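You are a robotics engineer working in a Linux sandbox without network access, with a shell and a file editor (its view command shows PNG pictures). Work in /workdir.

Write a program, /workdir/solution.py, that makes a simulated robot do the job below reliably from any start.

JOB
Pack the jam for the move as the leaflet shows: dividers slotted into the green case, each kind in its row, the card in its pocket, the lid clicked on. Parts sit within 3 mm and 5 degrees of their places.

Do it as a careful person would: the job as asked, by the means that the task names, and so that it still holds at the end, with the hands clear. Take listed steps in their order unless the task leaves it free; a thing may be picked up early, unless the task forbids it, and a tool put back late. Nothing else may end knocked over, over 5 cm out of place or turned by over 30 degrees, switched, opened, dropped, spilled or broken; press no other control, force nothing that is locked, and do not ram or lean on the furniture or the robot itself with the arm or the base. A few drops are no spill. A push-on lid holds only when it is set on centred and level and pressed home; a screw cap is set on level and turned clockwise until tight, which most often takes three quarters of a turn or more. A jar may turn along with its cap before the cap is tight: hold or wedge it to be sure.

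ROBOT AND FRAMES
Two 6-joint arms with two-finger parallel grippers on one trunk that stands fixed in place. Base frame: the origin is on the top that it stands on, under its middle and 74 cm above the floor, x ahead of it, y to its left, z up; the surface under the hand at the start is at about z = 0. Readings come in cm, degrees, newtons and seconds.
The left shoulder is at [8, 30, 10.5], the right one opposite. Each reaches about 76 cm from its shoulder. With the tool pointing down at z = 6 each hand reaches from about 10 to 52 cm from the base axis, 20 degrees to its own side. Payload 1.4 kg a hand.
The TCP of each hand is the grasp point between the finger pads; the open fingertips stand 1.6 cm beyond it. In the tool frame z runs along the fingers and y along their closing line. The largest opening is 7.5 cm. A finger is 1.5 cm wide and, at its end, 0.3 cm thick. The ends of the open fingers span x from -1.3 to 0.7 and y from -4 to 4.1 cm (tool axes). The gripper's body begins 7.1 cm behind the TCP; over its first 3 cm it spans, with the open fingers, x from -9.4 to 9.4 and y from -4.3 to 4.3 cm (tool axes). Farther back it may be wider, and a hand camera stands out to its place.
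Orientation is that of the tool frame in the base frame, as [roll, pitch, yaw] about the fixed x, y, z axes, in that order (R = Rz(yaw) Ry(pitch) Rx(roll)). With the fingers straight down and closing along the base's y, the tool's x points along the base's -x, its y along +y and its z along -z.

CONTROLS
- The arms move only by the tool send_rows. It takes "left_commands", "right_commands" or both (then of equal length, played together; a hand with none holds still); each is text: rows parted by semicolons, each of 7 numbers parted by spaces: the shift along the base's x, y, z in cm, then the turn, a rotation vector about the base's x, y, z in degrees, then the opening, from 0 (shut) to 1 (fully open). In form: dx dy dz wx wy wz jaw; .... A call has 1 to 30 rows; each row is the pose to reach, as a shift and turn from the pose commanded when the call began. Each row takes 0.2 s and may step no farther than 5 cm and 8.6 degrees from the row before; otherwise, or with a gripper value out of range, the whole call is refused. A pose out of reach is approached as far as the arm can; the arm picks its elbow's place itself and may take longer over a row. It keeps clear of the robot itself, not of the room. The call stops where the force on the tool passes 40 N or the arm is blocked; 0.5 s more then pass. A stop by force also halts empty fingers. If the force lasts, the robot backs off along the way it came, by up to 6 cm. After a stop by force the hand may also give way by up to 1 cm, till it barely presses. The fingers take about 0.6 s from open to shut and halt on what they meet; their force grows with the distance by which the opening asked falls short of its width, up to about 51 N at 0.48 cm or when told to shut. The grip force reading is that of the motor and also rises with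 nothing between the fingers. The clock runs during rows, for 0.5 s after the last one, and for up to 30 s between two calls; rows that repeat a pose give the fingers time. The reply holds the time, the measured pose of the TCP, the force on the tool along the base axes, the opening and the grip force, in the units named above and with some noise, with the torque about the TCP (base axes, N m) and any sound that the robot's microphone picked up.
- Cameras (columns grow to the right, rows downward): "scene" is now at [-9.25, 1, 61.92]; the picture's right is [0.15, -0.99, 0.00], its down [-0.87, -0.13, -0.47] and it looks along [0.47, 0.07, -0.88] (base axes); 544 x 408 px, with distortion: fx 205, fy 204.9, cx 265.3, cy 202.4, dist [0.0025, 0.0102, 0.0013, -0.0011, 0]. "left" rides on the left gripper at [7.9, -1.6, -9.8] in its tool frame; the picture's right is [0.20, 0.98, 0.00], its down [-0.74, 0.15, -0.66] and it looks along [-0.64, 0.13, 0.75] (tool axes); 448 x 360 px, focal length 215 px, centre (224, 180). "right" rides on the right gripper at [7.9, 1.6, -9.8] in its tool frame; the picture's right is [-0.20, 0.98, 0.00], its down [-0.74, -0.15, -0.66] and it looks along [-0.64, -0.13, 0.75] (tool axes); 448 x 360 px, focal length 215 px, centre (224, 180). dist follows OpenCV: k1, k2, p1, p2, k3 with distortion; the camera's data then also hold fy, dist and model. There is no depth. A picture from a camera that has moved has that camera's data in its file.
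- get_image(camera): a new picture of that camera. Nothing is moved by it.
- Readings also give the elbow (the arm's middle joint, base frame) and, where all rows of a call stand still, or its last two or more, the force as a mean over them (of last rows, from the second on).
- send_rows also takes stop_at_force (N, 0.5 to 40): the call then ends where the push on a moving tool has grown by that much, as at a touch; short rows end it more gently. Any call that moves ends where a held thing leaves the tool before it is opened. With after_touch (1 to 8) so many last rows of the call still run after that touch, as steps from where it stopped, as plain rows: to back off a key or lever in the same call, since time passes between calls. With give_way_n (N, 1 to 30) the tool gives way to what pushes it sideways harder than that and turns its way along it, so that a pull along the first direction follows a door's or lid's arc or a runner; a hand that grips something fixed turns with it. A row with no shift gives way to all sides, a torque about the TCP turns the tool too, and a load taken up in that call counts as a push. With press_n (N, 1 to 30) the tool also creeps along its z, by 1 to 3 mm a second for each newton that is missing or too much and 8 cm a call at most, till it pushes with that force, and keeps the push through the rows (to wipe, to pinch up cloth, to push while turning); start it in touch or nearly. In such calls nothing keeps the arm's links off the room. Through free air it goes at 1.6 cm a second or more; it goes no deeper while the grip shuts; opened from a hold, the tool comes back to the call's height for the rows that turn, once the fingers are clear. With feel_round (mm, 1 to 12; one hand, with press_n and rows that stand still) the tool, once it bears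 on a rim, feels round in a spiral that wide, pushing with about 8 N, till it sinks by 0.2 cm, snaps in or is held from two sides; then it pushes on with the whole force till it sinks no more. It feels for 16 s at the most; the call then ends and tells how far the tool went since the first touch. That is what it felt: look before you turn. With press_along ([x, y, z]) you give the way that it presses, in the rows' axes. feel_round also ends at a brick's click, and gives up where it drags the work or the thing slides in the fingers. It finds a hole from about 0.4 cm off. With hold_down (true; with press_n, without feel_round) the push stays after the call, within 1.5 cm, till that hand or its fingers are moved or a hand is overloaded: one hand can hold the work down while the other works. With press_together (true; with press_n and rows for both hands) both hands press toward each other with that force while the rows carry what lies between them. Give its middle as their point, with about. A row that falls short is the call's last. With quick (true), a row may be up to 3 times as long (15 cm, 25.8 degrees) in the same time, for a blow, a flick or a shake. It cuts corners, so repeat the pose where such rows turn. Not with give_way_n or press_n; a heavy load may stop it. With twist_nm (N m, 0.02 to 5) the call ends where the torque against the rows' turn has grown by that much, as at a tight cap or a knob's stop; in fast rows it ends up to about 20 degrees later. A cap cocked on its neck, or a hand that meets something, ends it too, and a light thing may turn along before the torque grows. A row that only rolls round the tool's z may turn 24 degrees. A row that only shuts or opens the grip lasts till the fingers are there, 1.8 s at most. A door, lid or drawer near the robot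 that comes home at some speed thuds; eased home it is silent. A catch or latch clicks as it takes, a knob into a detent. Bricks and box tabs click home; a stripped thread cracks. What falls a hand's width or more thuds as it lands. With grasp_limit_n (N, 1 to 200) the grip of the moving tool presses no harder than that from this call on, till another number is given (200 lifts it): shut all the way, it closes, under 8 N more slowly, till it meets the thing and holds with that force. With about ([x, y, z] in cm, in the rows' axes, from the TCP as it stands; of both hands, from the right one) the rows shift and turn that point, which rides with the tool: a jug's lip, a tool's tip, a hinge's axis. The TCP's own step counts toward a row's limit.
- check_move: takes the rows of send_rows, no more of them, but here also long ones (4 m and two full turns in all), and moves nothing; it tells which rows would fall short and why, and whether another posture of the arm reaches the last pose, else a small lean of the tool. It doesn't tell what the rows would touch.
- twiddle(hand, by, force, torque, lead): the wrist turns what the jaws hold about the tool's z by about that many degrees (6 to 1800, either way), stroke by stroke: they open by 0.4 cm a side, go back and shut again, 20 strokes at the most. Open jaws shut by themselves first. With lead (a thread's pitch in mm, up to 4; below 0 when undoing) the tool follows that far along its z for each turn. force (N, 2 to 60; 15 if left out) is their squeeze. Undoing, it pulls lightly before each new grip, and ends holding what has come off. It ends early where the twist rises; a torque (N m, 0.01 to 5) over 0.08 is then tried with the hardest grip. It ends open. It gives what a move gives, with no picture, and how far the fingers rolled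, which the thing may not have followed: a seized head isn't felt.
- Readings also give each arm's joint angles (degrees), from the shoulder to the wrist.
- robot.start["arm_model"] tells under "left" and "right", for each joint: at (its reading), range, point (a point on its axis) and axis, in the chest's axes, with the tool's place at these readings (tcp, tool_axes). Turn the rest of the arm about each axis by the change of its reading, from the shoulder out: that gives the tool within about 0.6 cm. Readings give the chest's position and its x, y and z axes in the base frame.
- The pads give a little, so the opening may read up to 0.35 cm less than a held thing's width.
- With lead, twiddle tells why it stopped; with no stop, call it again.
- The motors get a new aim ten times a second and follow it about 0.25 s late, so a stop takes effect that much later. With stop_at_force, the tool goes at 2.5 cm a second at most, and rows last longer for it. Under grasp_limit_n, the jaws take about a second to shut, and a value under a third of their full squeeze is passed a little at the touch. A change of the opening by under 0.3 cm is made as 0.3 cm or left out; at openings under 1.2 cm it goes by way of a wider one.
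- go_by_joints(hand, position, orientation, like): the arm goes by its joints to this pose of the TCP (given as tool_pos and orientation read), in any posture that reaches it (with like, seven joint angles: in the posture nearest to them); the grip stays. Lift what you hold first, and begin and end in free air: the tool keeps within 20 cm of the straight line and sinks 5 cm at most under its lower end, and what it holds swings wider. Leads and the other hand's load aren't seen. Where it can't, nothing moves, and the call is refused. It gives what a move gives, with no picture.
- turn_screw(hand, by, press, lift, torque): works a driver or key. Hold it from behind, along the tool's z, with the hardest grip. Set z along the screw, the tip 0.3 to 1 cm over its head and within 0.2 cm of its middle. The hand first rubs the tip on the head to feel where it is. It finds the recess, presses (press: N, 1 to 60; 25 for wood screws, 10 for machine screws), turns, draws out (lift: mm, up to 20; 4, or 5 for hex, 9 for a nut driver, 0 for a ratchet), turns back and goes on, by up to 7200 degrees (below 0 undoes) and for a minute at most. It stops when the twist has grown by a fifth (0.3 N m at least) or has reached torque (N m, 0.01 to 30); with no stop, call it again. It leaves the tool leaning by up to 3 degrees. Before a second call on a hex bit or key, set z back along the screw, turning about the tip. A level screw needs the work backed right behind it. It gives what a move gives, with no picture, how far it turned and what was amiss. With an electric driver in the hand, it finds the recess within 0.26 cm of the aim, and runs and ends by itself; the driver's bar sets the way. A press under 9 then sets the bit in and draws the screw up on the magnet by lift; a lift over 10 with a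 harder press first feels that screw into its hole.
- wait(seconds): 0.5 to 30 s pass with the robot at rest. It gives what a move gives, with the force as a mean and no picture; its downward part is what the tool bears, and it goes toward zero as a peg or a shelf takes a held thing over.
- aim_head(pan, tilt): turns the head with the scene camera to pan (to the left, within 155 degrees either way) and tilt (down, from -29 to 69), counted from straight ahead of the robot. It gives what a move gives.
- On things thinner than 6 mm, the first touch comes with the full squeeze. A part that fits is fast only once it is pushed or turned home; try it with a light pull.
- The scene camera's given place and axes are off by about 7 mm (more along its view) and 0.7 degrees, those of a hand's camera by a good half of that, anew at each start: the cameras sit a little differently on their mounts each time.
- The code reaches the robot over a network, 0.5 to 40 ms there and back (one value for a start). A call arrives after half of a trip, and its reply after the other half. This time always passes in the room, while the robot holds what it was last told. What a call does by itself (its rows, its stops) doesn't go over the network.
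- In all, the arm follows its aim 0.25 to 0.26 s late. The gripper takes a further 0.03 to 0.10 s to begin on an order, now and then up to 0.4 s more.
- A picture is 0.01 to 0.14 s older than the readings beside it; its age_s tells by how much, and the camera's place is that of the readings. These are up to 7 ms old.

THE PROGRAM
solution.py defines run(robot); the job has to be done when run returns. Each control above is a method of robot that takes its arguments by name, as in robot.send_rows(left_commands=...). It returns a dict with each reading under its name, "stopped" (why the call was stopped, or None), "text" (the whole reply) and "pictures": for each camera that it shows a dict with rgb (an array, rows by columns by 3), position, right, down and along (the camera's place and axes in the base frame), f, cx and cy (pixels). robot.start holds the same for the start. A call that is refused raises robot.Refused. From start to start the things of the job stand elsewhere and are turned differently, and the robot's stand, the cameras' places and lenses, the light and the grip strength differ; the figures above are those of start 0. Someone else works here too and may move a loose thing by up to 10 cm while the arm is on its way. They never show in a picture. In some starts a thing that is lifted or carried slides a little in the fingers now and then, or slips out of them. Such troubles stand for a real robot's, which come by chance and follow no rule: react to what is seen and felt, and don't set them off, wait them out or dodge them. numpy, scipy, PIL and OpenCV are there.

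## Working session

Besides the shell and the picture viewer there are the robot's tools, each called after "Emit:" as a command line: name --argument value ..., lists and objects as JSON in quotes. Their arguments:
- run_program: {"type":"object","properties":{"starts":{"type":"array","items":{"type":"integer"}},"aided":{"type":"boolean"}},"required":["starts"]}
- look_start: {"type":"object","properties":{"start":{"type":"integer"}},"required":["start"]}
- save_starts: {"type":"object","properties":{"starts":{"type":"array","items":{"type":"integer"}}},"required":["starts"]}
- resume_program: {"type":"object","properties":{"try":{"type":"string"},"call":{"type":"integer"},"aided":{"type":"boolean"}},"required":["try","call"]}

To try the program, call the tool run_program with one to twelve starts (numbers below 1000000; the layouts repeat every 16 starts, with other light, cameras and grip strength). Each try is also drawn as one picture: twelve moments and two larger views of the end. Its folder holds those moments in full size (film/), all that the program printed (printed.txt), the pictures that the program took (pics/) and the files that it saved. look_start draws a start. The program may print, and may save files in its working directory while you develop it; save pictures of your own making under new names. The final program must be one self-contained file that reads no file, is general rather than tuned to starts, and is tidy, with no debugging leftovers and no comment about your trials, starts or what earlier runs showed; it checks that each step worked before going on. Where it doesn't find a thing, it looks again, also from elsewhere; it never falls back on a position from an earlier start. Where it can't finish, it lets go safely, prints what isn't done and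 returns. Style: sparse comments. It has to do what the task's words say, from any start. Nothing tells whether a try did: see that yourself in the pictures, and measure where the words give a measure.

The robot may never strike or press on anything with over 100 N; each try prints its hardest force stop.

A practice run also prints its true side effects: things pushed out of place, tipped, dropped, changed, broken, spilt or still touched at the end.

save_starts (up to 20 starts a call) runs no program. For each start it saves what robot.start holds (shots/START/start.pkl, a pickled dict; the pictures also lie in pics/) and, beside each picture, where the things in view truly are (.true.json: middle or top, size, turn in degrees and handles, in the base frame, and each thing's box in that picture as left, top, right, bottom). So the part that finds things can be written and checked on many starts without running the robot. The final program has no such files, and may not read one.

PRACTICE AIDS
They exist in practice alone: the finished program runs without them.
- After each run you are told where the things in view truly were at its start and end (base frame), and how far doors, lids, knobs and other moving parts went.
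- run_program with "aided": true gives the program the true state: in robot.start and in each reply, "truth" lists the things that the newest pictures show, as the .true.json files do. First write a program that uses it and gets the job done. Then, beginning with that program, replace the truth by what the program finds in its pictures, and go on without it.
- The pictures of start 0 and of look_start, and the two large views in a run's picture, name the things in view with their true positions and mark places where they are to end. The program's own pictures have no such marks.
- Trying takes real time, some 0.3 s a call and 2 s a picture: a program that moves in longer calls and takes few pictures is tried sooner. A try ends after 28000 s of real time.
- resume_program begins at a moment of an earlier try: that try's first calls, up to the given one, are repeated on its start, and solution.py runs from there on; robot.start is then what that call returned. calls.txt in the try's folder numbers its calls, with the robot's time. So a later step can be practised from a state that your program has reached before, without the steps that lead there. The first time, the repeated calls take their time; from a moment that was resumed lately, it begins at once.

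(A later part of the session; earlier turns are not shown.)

View /workdir/runs/057_start128/film.png

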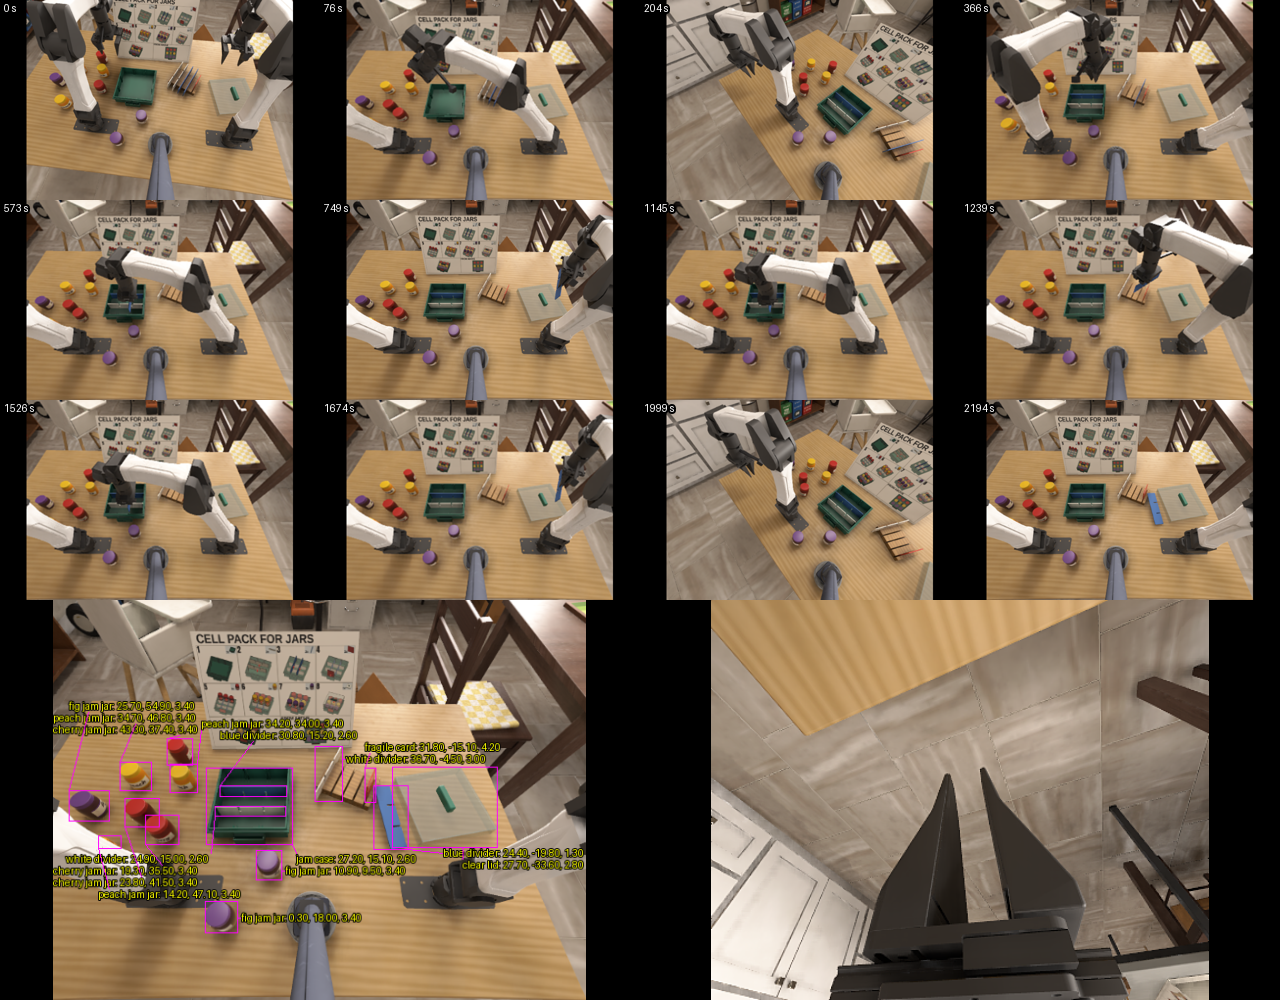

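```bash
cd /workdir && cat rerun.py; cat src/survey.py; ls runs/057_start128; ls runs/057_start128/pics | wc -l
```

```text
# offline replay of an unaided try from its saved pictures: rerun.py RUN  (motions are taken as exact)
from dev import *
import os
from scipy.spatial.transform import Rotation as Ro
def fake(run, g):
    start=int(run.split('start')[1]); S=pickle.load(open(f'/workdir/shots/{start}/start.pkl','rb'))
    files=[f[:-4] for f in sorted(glob.glob(f'/workdir/runs/{run}/pics/*.png')) if not os.path.basename(f).startswith('000')]
    def cam(j): return g['pose'](Ro.from_matrix(np.array([j['right'],j['down'],j['along']]).T).as_matrix(),j['position'])
    class Rb:
        start=S; Refused=KeyError; n=0; clock=0
        def __init__(s):
            s.T={a:g['pose'](Ro.from_euler('xyz',S[a+'_orientation'],degrees=True).as_matrix(),S[a+'_tool_pos']) for a in('left','right')}; s.wd={a:7.5 for a in s.T}
            s.M={a:g['inv'](s.T[a])@cam(S['pictures'][a]) for a in s.T}; s.aim=dict(s.T)
        def reply(s):
            r=dict(stopped=None,text='')
            for a,T in s.T.items(): r.update({a+'_orientation':Ro.from_matrix(T[:3,:3]).as_euler('xyz',degrees=True),a+'_tool_pos':T[:3,3],a+'_width':s.wd[a],a+'_force':[0,0,0]})
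            return r
        def aim_head(s,**k): return s.reply()
        def send_rows(s,**k):
            for a in s.T:
                if a+'_commands' in k:
                    r=np.array(k[a+'_commands'].split(';')[-1].split(),float); s.T[a]=s.aim[a]=g['moved'](s.aim[a],r[:6]); s.wd[a]=r[6]*7.5 or s.shut()
            return s.reply()
        def shut(s): return 0.25
        def get_image(s,camera):
            f=next(f for f in files if f.endswith(camera)); s.last=f; del files[:files.index(f)+1]
            j=json.load(open(f+'.json')); j['rgb']=cv2.imread(f+'.png')[:,:,::-1]
            if camera!='scene': s.T[camera]=cam(j)@g['inv'](s.M[camera]); s.w.note(s.reply())
            return dict(pictures={camera:j})
    rb=Rb(); rb.w=g['Packer'](rb); return rb.w

    # The scene camera

    def scene_pictures(self):
        pictures = []
        for pan in (50, -50, 0):
            self.note(self.robot.aim_head(pan=pan, tilt=58))
            pictures.append(self.picture('scene'))
            pictures[-1].T = pictures[-1].T @ self.head
            self.mask_arms(pictures[-1])
        return pictures

    def mask_arms(self, pic):
        cube = np.array([(x, y, z) for x in (-1, 1) for y in (-1, 1) for z in (-1, 1)]) * 0.75
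        pieces = [([UP * 2], 5), ([UP * 2, (-10, 0, 35)], 2.5)]
        for arm in self.arms:
            hand, radii, links, thickness = arm.spheres(arm.q, arm.width)
            pieces += [([arm.chain.base + UP * 3, links[0]], thickness), (links[:5], thickness),
                       (links[5:10], thickness), ([links[9], hand[radii.argmax()]], thickness), (hand, 2)]
        for centres, radius in pieces:
            points = apply(inv(pic.T), (np.array(centres)[:, None] + cube * radius).reshape(-1, 3))
            if points[:, 2].min() > 3:
                pic.hide(points, 1)

    def table_grid(self, step):
        x, y = np.meshgrid(np.arange(*self.DEPTH, step), np.arange(-90, 90, step), indexing='ij')
        return np.stack([x, y, 0 * x], -1)

    def plan_view(self, pictures, key, grid):
        """A colour at the grid's points: the mean of the pictures that show them, else nan."""
        total = count = 0
        for pic in pictures:
            uv = pic.pixels(grid)
            seen = pic.shows(uv)
            total, count = total + key(pic.sample(uv)) * seen, count + seen
        return np.where(count > 0, total / np.maximum(count, 1), np.nan)

    def find_table(self, pictures):
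        """Its sides are where the wood ends; the leaflet's foot is a straight step from wood to pale card."""
        grid = self.table_grid(0.5)
        wood = np.nan_to_num(self.plan_view(pictures, lambda c: ramp(chroma(c)[1], -0.13, -0.22), grid), nan=0.5)
        across = cv2.blur(wood, (80, 1))
        step = cv2.blur(np.roll(across, 3, 0) - np.roll(across, -3, 0), (1, 3))
        i, j = np.unravel_index(np.where(np.abs(grid[..., 0] - 48) < 13, step, -1).argmax(), step.shape)
        sides = np.convolve(wood[i + 4:i + 16].mean(0), np.r_[[1] * 10, [-1] * 89, [1] * 10], 'same')
        j = np.where(np.abs(np.arange(len(sides)) - j) < 40, sides, -np.inf).argmax()
        self.leaflet = grid[i, j, 0] - 0.5, grid[i, j, 1], 23.0
        tint, span = self.plan_view(pictures, lambda c: chroma(c)[1], grid), 2 * self.WIDTH
        step = np.clip(np.nan_to_num(tint[:, 6:] - tint[:, :-6]), -0.12, 0.12).mean(0)
        self.sides = grid[0, 3 + (step[span:] - step[:-span]).argmax(), 1] + np.array([0, self.WIDTH])

    def on_table(self, points, margin=0.0):
        limits = np.c_[self.DEPTH, self.sides]
        return ((points[..., :2] > limits[0] + margin) & (points[..., :2] < limits[1] - margin)).all(-1)

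    def in_the_open(self, pic, points):
        """Whether points are over the table and not behind the leaflet."""
        x, y, half = self.leaflet
        foot = pic.on_plane(pic.pixels(points), 0.0)
        behind = (points[..., 0] > x - 2) & (np.abs(points[..., 1] - y) < half - 3 + 0.15 * (foot[..., 0] - x))
        return self.on_table(points) & ~behind

    def seeds(self, pictures, key, height, size):
        grid = self.table_grid(0.5) + UP * height
        amount = np.nan_to_num(self.plan_view(pictures, key, grid)) * self.in_the_open(pictures[-1], grid)
        amount = cv2.GaussianBlur(amount, (0, 0), size)
        for _ in range(3):
            point = grid.reshape(-1, 3)[amount.argmax()]
            amount *= norm(grid - point) > 8
            yield point[:2]

    def without_known(self, pictures):
        """The pictures with everything masked that has been accounted for."""
        pictures = [copy.deepcopy(pic) for pic in pictures]
        for pic in pictures:
            for thing in self.present():
                points = apply(inv(pic.T) @ thing.T, thing.hull)
                if points[:, 2].min() > 10 and thing is not self.rack:
                    pic.hide(points, 1)
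        return pictures

    def best_view(self, pictures, thing):
        """The picture that shows a thing best; of equal ones, the latest."""
        views = [p.pixels(apply(thing.T, thing.skin)) for p in pictures]
        return pictures[np.argmax([p.shows(uv, 10).sum() - norm(uv - p.centre).mean() / 300 + 0.01 * i
                                   for i, (p, uv) in enumerate(zip(pictures, views))])]

    def hidden(self, pictures, thing):
        pic = self.best_view(pictures, thing)
        return pic.shows(pic.pixels(apply(thing.T, thing.skin))).mean() < 0.9

    def gone(self, pictures, thing):
        pic = self.best_view(pictures, thing)
        score = self.search(pic, thing, thing.T, 1.5, 0.3, (-3, 0, 3))[0]
        return score < self.MARKS[thing.name][-1] and not self.hidden(pictures, thing)

    def seek(self, pictures, thing):
        """Finds an upright thing where its colour shows, or near where it was last, but not inside another."""
        key, height, size, period, enough = self.MARKS[thing.name]
        last, turns, best = thing.T, np.arange(0, period, 7.5), (enough, None)
        thing.known = False
        pictures, others = self.without_known(pictures), [t for t in self.present() if t not in self.jars]
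        seeds = list(self.seeds(pictures, key, height, size))
        if thing.seen:
            seeds += [last[:2, 3] + (x, y) for x in (-8, 0, 8) for y in (-8, 0, 8)]
            turns = heading(last) + np.arange(-45, 46, 7.5)
        for seed in seeds:
            thing.stand(flat(*seed), (1, 1, 4))
            pic = self.best_view(pictures, thing)
            spot = self.search(pic, thing, thing.T, 4.2, 0.6, turns, 30)[1]
            score, spot = self.search(pic, thing, spot, 0.9, 0.3, np.arange(-6, 7, 2), 30)
            if score > best[0] and not any(thing.overlaps(spot, other) for other in others):
                best = score, spot @ flat(*self.scene_fit(pic, thing, spot).x)
        thing.stand(last if best[1] is None else best[1], (0.7, 0.7, 3))
        thing.known = best[1] is not None
        thing.seen |= thing.known

    def scene_fit(self, pic, thing, spot):
        def place(y):
            return inv(pic.T) @ spot @ flat(*y)

        return Fit(pic, lambda y, _: self.outlines(pic, thing, place(y)), place, np.diag([0.3, 0.3, 16]), (3, 2))

    def pocket_evidence(self, pic):
        """For each side of the case, how much green shows where a pocket would stand out."""
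        pocket = np.array([(x, y, z) for x in range(-3, 4) for y, z in ((-10.6, 2.8), (-10.5, 1.5), (-10.2, 2.9))])
        T, evidence = inv(pic.T) @ self.case.T, np.zeros(4)
        for side in range(4):
            uv = pic.project(apply(T @ flat(0, 0, 90 * side), pocket))
            bare = np.isinf(self.case.shapes[0].depth(T @ flat(0, 0, 90 * side + 180), pic.rays(uv)))
            evidence[side] = ((green(pic.sample(uv[:, None])[:, 0]) - 0.55) * (bare & pic.shows(uv))).sum()
        return evidence

    def turn_to_pocket(self, evidence):
        self.pocket = self.pocket + evidence
        self.belief.x[self.case.slot[2]] += 90 * self.pocket.argmax()
        self.pocket = np.roll(self.pocket, -self.pocket.argmax())

    def calibrate_head(self, pictures):
        """How the scene camera sits on the head, from the case as the hands have measured it."""
        x, prior = np.zeros(6), np.diag([0.7, 0.7, 1.2, 0.7, 0.7, 0.7]) ** 2
        for pic in pictures:
            def place(y):
                return inv(pic.T @ twist(x + y)) @ self.case.T

            fit = Fit(pic, lambda y, _: self.outlines(pic, self.case, place(y)), place, prior, (10, 6, 3, 2))
            if fit.share > 0.5:
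                x, prior = x + fit.x, fit.cov + np.diag([0.1] * 3 + [0.15] * 3) ** 2
        return twist(x)

    def cap_scores(self, pic, key, grid):
        """How much each point looks like the middle of a cap that ends on its far side."""
        image = key(pic.rgb).astype(np.float32)
        away = (grid - pic.T[:3, 3]) * [1, 1, 0]
        away /= norm(away)[..., None] + 1e-6
        side = np.cross(UP, away)

        def ring(radius, angles):
            uv = [pic.pixels(grid + radius * (np.cos(a) * away + np.sin(a) * side)) for a in np.radians(angles)]
            seen = np.array([pic.shows(u) for u in uv])
            total = (np.array([pic.sample(u, image) for u in uv]) * seen).sum(0)
            return total / np.maximum(seen.sum(0), 1), seen.mean(0)

        inside, seen = ring(1.65, range(0, 360, 30))
        outside, seen_outside = ring(2.85, range(-100, 101, 25))
        return (0.8 * inside + 0.2 * ring(0, [0])[0] - outside) * (seen > 0.7) * (seen_outside > 0.6)

    def find_jars(self, pictures):
        grid = self.table_grid(0.4) + UP * JAR_TOP
        allowed = self.in_the_open(pictures[-1], grid)
        for thing in [self.case] + self.plates:
            if thing in self.present():
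                allowed &= distance(grid - UP * 4.5, thing.T, thing.bulk[0]) > 1.5
        for name, key in KINDS.items():
            score = np.max([self.cap_scores(pic, key, grid) for pic in pictures], 0) * allowed
            for jar in sorted((j for j in self.jars if j.name == name and not j.carrier), key=lambda j: not j.seen):
                if not jar.seen and score.max() > 0.75:
                    jar.stand(flat(*grid.reshape(-1, 3)[score.argmax(), :2]), (0.8, 0.8, 1))
                    jar.seen = True
                away = norm(grid[..., :2] - jar.xy)
                if jar.known and not self.hidden(pictures, jar) and (score * (away < 2)).max() < 0.5:
                    jar.lose()
                score *= (away > 4.4) | (not jar.known)

    def find_case(self, pictures):
        self.pocket = np.zeros(4)
        self.seek(pictures, self.case)
        if self.case.known:
            self.turn_to_pocket(sum(self.pocket_evidence(pic) for pic in pictures))

    def survey(self, pictures):
        """Checks the things that are known and seeks those that must be upright."""
        stocked = any(plate.carrier is self.rack for plate in self.plates)
        for thing in [self.case] + [self.rack] * stocked + [self.lid] * (not self.lid.carrier):
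            if thing.known and self.gone(pictures, thing):
                thing.lose()
            if not (thing.known or thing is self.lid and thing.seen):
                self.seek(pictures, thing)
        self.find_jars(pictures[-3:])
        self.find_jars(pictures)
        for thing in self.jars:
            if not thing.seen:
                self.seek(pictures, thing)
calls.txt
film
film.png
pics
printed.txt
solution.py
738
```

```bash
cd /workdir && cat src/world.py src/things.py
```

```text
# ---------------------------------------------------------------- finding things

class World:
    # What a thing is sought by: a colour, its height, the size of its patch, the turn it repeats at, a pass mark.
    MARKS = {'case': (green, 3, 9, 90, 0.3), 'rack': (blue, 4, 6, 360, 0.25), 'lid': (green, 4.5, 3, 180, 0.4),
             **{name: (key, 4, 3, 360, 0.45) for name, key in KINDS.items()}}
    DEPTH, WIDTH = (-6, 70), 125

    def __init__(self, robot):
        self.robot, self.belief, self.heard = robot, Belief(), ''
        self.arms = [Arm(self, name) for name in ('left', 'right')]
        self.case, self.rack, self.lid = (Thing(self.belief, name) for name in ('case', 'rack', 'lid'))
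        self.plates = [Thing(self.belief, name) for name in ['white divider'] * 2 + ['blue divider'] * 2 + ['card']]
        for i, plate in enumerate(self.plates):
            plate.ride(self.rack, shift(0, 6 - 3 * i, RACK_FLOOR))
        self.jars = [Thing(self.belief, name) for name in KINDS for _ in range(3)]
        self.things = [self.case, self.rack, self.lid] + self.plates + self.jars
        self.leaflet, self.sides = (46.0, 0.0, 70.0), (-90.0, 90.0)
        self.head, self.pocket = np.eye(4), np.zeros(4)

    def note(self, reply):
        self.heard += str(reply.get('heard') or '')
        for arm in self.arms:
            arm.read(reply)

    def picture(self, camera):
        return Picture(self.robot.get_image(camera=camera)['pictures'][camera])

    @property
    def veiled(self):
        """Whether the case is seen through the lid."""
        return self.lid.carrier in (self.case, *self.arms)

    def present(self):
        return [t for t in self.things if t.known and (t.carrier not in self.things or t.carrier.known)]

    def room(self, points, ignore=(), arm=None):
        """Distance of points from the table, the fixtures, the things and the other arm."""
        x, y, half = self.leaflet
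        blocks = [(np.eye(4), (0, 0, 10, 5.5)), (shift(-1), (0, 0, 70, 4)),
                  (shift(x, y) @ pose(spin(1, 25)) @ shift(15), (15, half, 36, 0))]
        for base in (pose(p=a.chain.base) for a in self.arms):
            blocks += [(base, (3.6, 10, 6.5, 0)), (shift(z=5.5) @ base, (0, 0, 4.5, 5))]
        blocks += [(t.T, block) for t in self.present() if t not in ignore for block in t.bulk]
        if self.case.known:
            walls = self.case.T @ flat(0, 0, np.arange(0, 360, 90)) @ shift(y=9.1)
            blocks += [(T, (9.5, 0.45, RIM, 0)) for T in walls] + [(self.case.T, (9, 9, FLOOR, 0))]
        room = points[..., 2]
        for T, block in blocks:
            room = np.minimum(room, distance(points, T, block))
        for other in self.arms:
            if arm and other is not arm:
                hand, radii, links, thickness = other.spheres(other.q, other.width)
                centres = np.vstack([hand[radii > 1.5], links])
                sizes = np.r_[radii[radii > 1.5], [thickness] * len(links)]
                room = np.minimum(room, (norm(points[..., None, :] - centres) - sizes - 1).min(-1))
        return room

    def outlines(self, pic, thing, T, close=False):
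        """Edges of a thing at pose T in the camera, less those that other things cover or blur."""
        own = [t for t in self.things if t is thing or t.carrier is thing]
        others = [t for t in self.present() if t not in own and norm(t.xy - thing.xy) < 30]
        near = [(t, shape, T @ inv(thing.T) @ t.T if t in own else inv(pic.T) @ t.T)
                for t in own + others for shape in t.shapes]
        groups, shown = [], own[1:] if thing is self.rack else [thing]
        if self.veiled or not pic.arm:
            shown += [t for t in own[1:] if t in self.jars]
        elif thing is self.case:
            shown += [t for t in own[1:] if t in self.plates[:4]]
        for _, shape, Ts in [n for n in near if n[0] in shown]:
            for key, points, n in shape.outline(pic, Ts, close):
                P = apply(Ts, points)
                uv, free = pic.project(P), np.ones(len(P), bool)
                rays = pic.rays(np.vstack([uv - 2.5 * n, uv + 2.5 * n]))
                for _, other, To in near:
                    if other is not shape or To is not Ts:
                        depth = other.depth(To, rays).reshape(2, -1).min(0)
                        free &= other.clear | (depth > (1e9 if other.key is key else P[:, 2] - 0.05))
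                groups.append((key, apply(inv(T), P[free]), n[free]))
        return groups

    def measure(self, pic, thing, reaches=(8, 4, 2, 2), start=None):
        """Fits a thing on the table in a hand's picture; returns the fit and a way to accept it."""
        arm, belief = pic.arm, self.belief
        x = belief.x[arm.slot]
        camera = arm.T @ arm.mount
        G = np.zeros((9, len(belief.x)))
        G[:6, arm.slot] = gap(camera, arm.chain.fk(arm.true_q(x + np.eye(len(x)) * 1e-3)) @ arm.mount).T * 1e3
        G[6:, thing.slot] = np.eye(3)
        prior = G @ belief.P @ G.T + np.diag([0.03] * 3 + [0.2, 0.2, 0.08] + [0.01] * 3) ** 2
        at = belief.x[thing.slot]

        def place(y):
            return inv(moved(camera, y[:6])) @ flat(*(at + y[6:]))

        def accept():
            belief.update(G, prior, fit)
            pic.T = thing.T @ inv(place(fit.x))

        first = None if start is None else np.r_[np.zeros(6), start[:2, 3] - at[:2], wrap(heading(start) - at[2])]
        fit = Fit(pic, lambda y, close: self.outlines(pic, thing, place(y), close), place, prior, reaches, first)
        return fit, accept

    def refit(self, pic, thing, pivot, sigma, reaches=(8, 4, 2, 2), guess=np.zeros(6)):
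        """Fits a thing on its carrier, free to shift and to turn about `pivot` in its own axes."""
        start = inv(pic.T) @ thing.T

        def change(y):
            return pose(p=pivot) @ twist(guess + y) @ pose(p=-pivot)

        fit = Fit(pic, lambda y, close: self.outlines(pic, thing, start @ change(y), close),
                  lambda y: start @ change(y), np.diag(np.square(sigma)), reaches)
        return fit, inv(thing.carrier.T if thing.carrier else np.eye(4)) @ thing.T @ change(fit.x)

    def search(self, pic, thing, around, span, step, turns, least=12):
        """The spot near `around` where the thing's colour best stops at its outline, and a score."""
        offsets = np.arange(-span, span + 1e-6, step)
        grid = np.stack(np.meshgrid(offsets, offsets, [0]), -1).reshape(-1, 1, 3)
        if thing in self.jars:
            return self.match(pic, thing, around, grid)
        margin = int(np.ceil(0.6 * step * pic.f[0] / norm(around[:3, 3] + 4 * UP - pic.T[:3, 3])))
        disc = cv2.getStructuringElement(cv2.MORPH_ELLIPSE, (2 * margin + 1,) * 2)
        best, images = (-1.0, around), {}
        for turn in turns:
            T = around @ flat(0, 0, turn)
            total, count = np.zeros(len(grid)), np.zeros(len(grid))
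            for key, points, n in self.outlines(pic, thing, inv(pic.T) @ T):
                if key in (bright, hue, jam) or not len(points):
                    continue
                if key not in images:
                    image = cv2.GaussianBlur(key(pic.rgb).astype(np.float32), (0, 0), 0.3 * margin)
                    images[key] = cv2.dilate(image, disc), image
                P = apply(T, points)
                edge = pic.pixels(P + grid)
                outside = pic.pixels(pic.on_plane(pic.pixels(P) + (margin + 1.5) * n, P[:, 2]) + grid)
                seen = pic.shows(edge) & pic.shows(outside)
                total += ((pic.sample(edge, images[key][0]) - pic.sample(outside, images[key][1])) * seen).sum(1)
                count += seen.sum(1)
            score = total / np.maximum(count, max(0.8 * count[len(grid) // 2], least))
            if score.max() > best[0]:
                best = score.max(), pose(p=grid[score.argmax(), 0]) @ T
        return best

    def match(self, pic, jar, around, grid):
        """As search, by areas: the cap has its colour, and the body stands out from the table."""
        window = np.stack(np.meshgrid(*[np.linspace(-5.2, 5.2, 27)] * 2, [0]), -1).reshape(-1, 3)
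        middle = apply(around, jar.middle)
        window = window @ Rotation.align_vectors([middle - pic.T[:3, 3]], [UP])[0].as_matrix().T
        uv = pic.pixels(middle + 2 * window)
        if pic.shows(uv).sum() < 30:
            return 0.0, around
        table = np.median(hue(pic.sample(uv[pic.shows(uv), None])), 0)
        image = np.dstack([jar.shapes[0].key(pic.rgb), ramp(norm(hue(pic.rgb) - table), 0.2, 0.45)]).astype(np.float32)
        depths = jar.shapes[0].depths(inv(pic.T) @ around, pic.rays(pic.pixels(middle + window)))
        cap, whole = depths[:, 1] < depths[:, 0], np.isfinite(depths.min(1))
        about = cv2.dilate(whole.reshape(27, 27).astype(np.uint8), np.ones((5, 5))).ravel() > whole
        parts = np.stack([cap, whole & ~cap, about], 1) * 1.0
        uv = pic.pixels(middle + window + grid)
        seen = pic.shows(uv)
        count = np.maximum(seen @ parts, 0.6 * parts.sum(0) + 1)
        colour, odd = (np.moveaxis(pic.sample(uv, image), -1, 0) * seen) @ parts / count
        score = np.minimum(colour[:, 0], 0.5 * (colour @ [1, -0.3, -1] + odd @ [0, 1, -0.7]))
        return score.max(), pose(p=grid[score.argmax(), 0]) @ around


# ---------------------------------------------------------------- the things of the job

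FLOOR, RIM, CELL, POCKET = 0.4, 5.2, 5.9, -10.27
JAR_TOP, LID_TOP, HANDLE_TOP, LID_SEAT = 6.8, 3.24, 5.6, 4.35
RACK_FLOOR, RACK_TOP = 0.8, 2.2


def frame(inner, outer, z0, z1):
    return [(-outer, outer, inner, outer, z0, z1), (-outer, outer, -outer, -inner, z0, z1),
            (inner, outer, -outer, outer, z0, z1), (-outer, -inner, -outer, outer, z0, z1)]


def plate(length, height, key):
    return Boxes([(-length / 2, length / 2, -0.15, 0.15, 0, height)], key, 0.35, close=hue,
                 crease=lambda p: (p[:, 2] == height) & (np.abs(p[:, 1]) > 0.1))


KINDS = {'cherry jar': red, 'peach jar': yellow, 'fig jar': purple}
SHAPES = {'case': [Boxes(frame(8.7, 8.95, 0, RIM) + frame(8.95, 9.6, 4.05, 4.33) + frame(8.95, 9.19, 4.33, 4.85)
                         + [(-8.95, 8.95, -8.95, 8.95, 0, FLOOR), (-3.6, 3.6, -10.72, -8.95, 0, 2.9)], green,
                         usable=lambda p: p[:, 2] > 0.5,
                         crease=lambda p: (np.abs(p[:, :2]).max(1) < 8.71) & (p[:, 2] > 5))],
          'rack': [Boxes([(-5, 5, -7.5, 7.5, 0, RACK_TOP)], None)],
          'white divider': [plate(17.2, 4.4, pale)], 'blue divider': [plate(17.2, 4.4, blue)],
          'card': [plate(6.4, 6.8, red)],
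          'lid': [Boxes([(-3.52, 3.52, -0.8, 0.8, LID_TOP, HANDLE_TOP)], green, 0.3, close=hue, rounding=0.42),
                  Boxes([(-9.57, 9.57, -9.57, 9.57, 0, LID_TOP)], pale, usable=lambda p: p[:, 2] == LID_TOP,
                        clear=True)],
          **{name: [Round([(2.45, 0, 5.6), (2.25, 5.6, JAR_TOP)], key)] for name, key in KINDS.items()}}

# The room a thing takes: blocks of half length, half width, height and rounding of the plan.
BULK = {'case': [(9.6, 9.6, 4.85, 0), (8.95, 8.95, RIM, 0), (3.6, 10.7, 3, 0)],
        'rack': [(5, 7.5, RACK_TOP, 0)],
        'white divider': [(8.6, 0.15, 4.4, 0)], 'blue divider': [(8.6, 0.15, 4.4, 0)],
        'card': [(3.2, 0.15, 6.8, 0)],
        'lid': [(9.6, 9.6, LID_TOP, 0), (3.5, 0.8, HANDLE_TOP, 0)],
        **dict.fromkeys(KINDS, [(0, 0, 5.7, 2.45), (0, 0, JAR_TOP, 2.25)])}
WEIGHTS = {'lid': 1.8, 'card': 0.1, 'white divider': 0.2, 'blue divider': 0.2, **dict.fromkeys(KINDS, 1.25)}


def skin(block):
    """Points round the foot and the top of a block."""
    a, b, height, radius = block
    if radius:
        plan = spin(2, np.arange(0, 360, 30))[:, :, 0] * radius
    else:
        xs, ys = (np.linspace(-h, h, int(h / 1.2) + 2) for h in (a, b))
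        plan = np.array([(x, y, 0) for x in xs for y in ys if x in xs[[0, -1]] or y in ys[[0, -1]]])
    return np.vstack([plan, plan + UP * height])


def distance(points, T, block):
    a, b, height, radius = block
    p = (points - T[:3, 3]) @ T[:3, :3]
    x, y, z = np.abs(p[..., 0]) - a, np.abs(p[..., 1]) - b, np.abs(p[..., 2] - height / 2) - height / 2
    plan = np.hypot(np.maximum(x, 0), np.maximum(y, 0)) + np.minimum(np.maximum(x, y), 0) - radius
    return np.hypot(np.maximum(plan, 0), np.maximum(z, 0)) + np.minimum(np.maximum(plan, z), 0)


class Belief:
    """One Gaussian over the arms' errors and the places of the things on the table."""

    def __init__(self):
        self.x, self.P = np.zeros(0), np.zeros((0, 0))

    def add(self, mean, sigma):
        slot = len(self.x) + np.arange(len(mean))
        self.x, self.P = np.r_[self.x, mean], np.pad(self.P, (0, len(mean)))
        self.loosen(slot, sigma)
        return slot

    def save(self):
        return self.x.copy(), self.P.copy()

    def restore(self, saved):
        self.x, self.P = saved

    def loosen(self, slot, sigma):
        self.P[slot, slot] += np.square(sigma)

    def fade(self, slot, keep, sigma):
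        self.x[slot] *= keep
        self.P[slot] *= keep
        self.P[:, slot] *= keep
        self.loosen(slot, np.multiply(sigma, np.sqrt(1 - keep ** 2)))

    def update(self, G, prior, fit):
        gain = self.P @ G.T @ np.linalg.inv(prior)
        self.x = self.x + gain @ fit.x
        self.P = self.P - gain @ (prior - fit.cov) @ gain.T
        self.P = (self.P + self.P.T) / 2


class Table:
    name, T = 'table', np.eye(4)


class Thing:
    """Stands on the table, or rides at `local` on a carrier: the rack, the case, a hand, or the Table if askew."""

    def __init__(self, belief, name):
        self.belief, self.name, self.shapes, self.bulk = belief, name, SHAPES[name], BULK[name]
        self.skin, self.hull = skin(self.bulk[0]), np.vstack([skin(block) for block in self.bulk])
        self.middle = UP * self.bulk[-1][2] / 2
        self.slot = belief.add(np.zeros(3), np.ones(3))
        self.carrier, self.local = None, None
        self.known = self.seen = self.ready = False

    @property
    def T(self):
        return self.carrier.T @ self.local if self.carrier else flat(*self.belief.x[self.slot])

    @property
    def xy(self):
        return apply(self.T, self.middle)[:2]

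    @property
    def bottom(self):
        return apply(self.T, self.skin)[:, 2].min()

    def overlaps(self, spot, other):
        a, b, _, radius = self.bulk[0]
        return distance(spot[:3, 3] + UP, other.T, other.bulk[0]) < (min(a, b) + radius) / 2

    def stand(self, spot, sigma):
        self.belief.fade(self.slot, 0.0, sigma)
        self.belief.x[self.slot] = spot[0, 3], spot[1, 3], heading(spot)
        self.carrier, self.known = None, True

    def ride(self, carrier, local):
        self.carrier, self.local, self.known = carrier, local, True

    def lose(self):
        self.stand(flat(*self.xy, heading(self.T)), (3, 3, 20))
        self.known, self.seen = False, True
```

Emit:
save_starts --starts '[128]'

```text
shots/128: start.pkl, pics/000_scene.true.json, pics/000_right.true.json, pics/000_left.true.json
```

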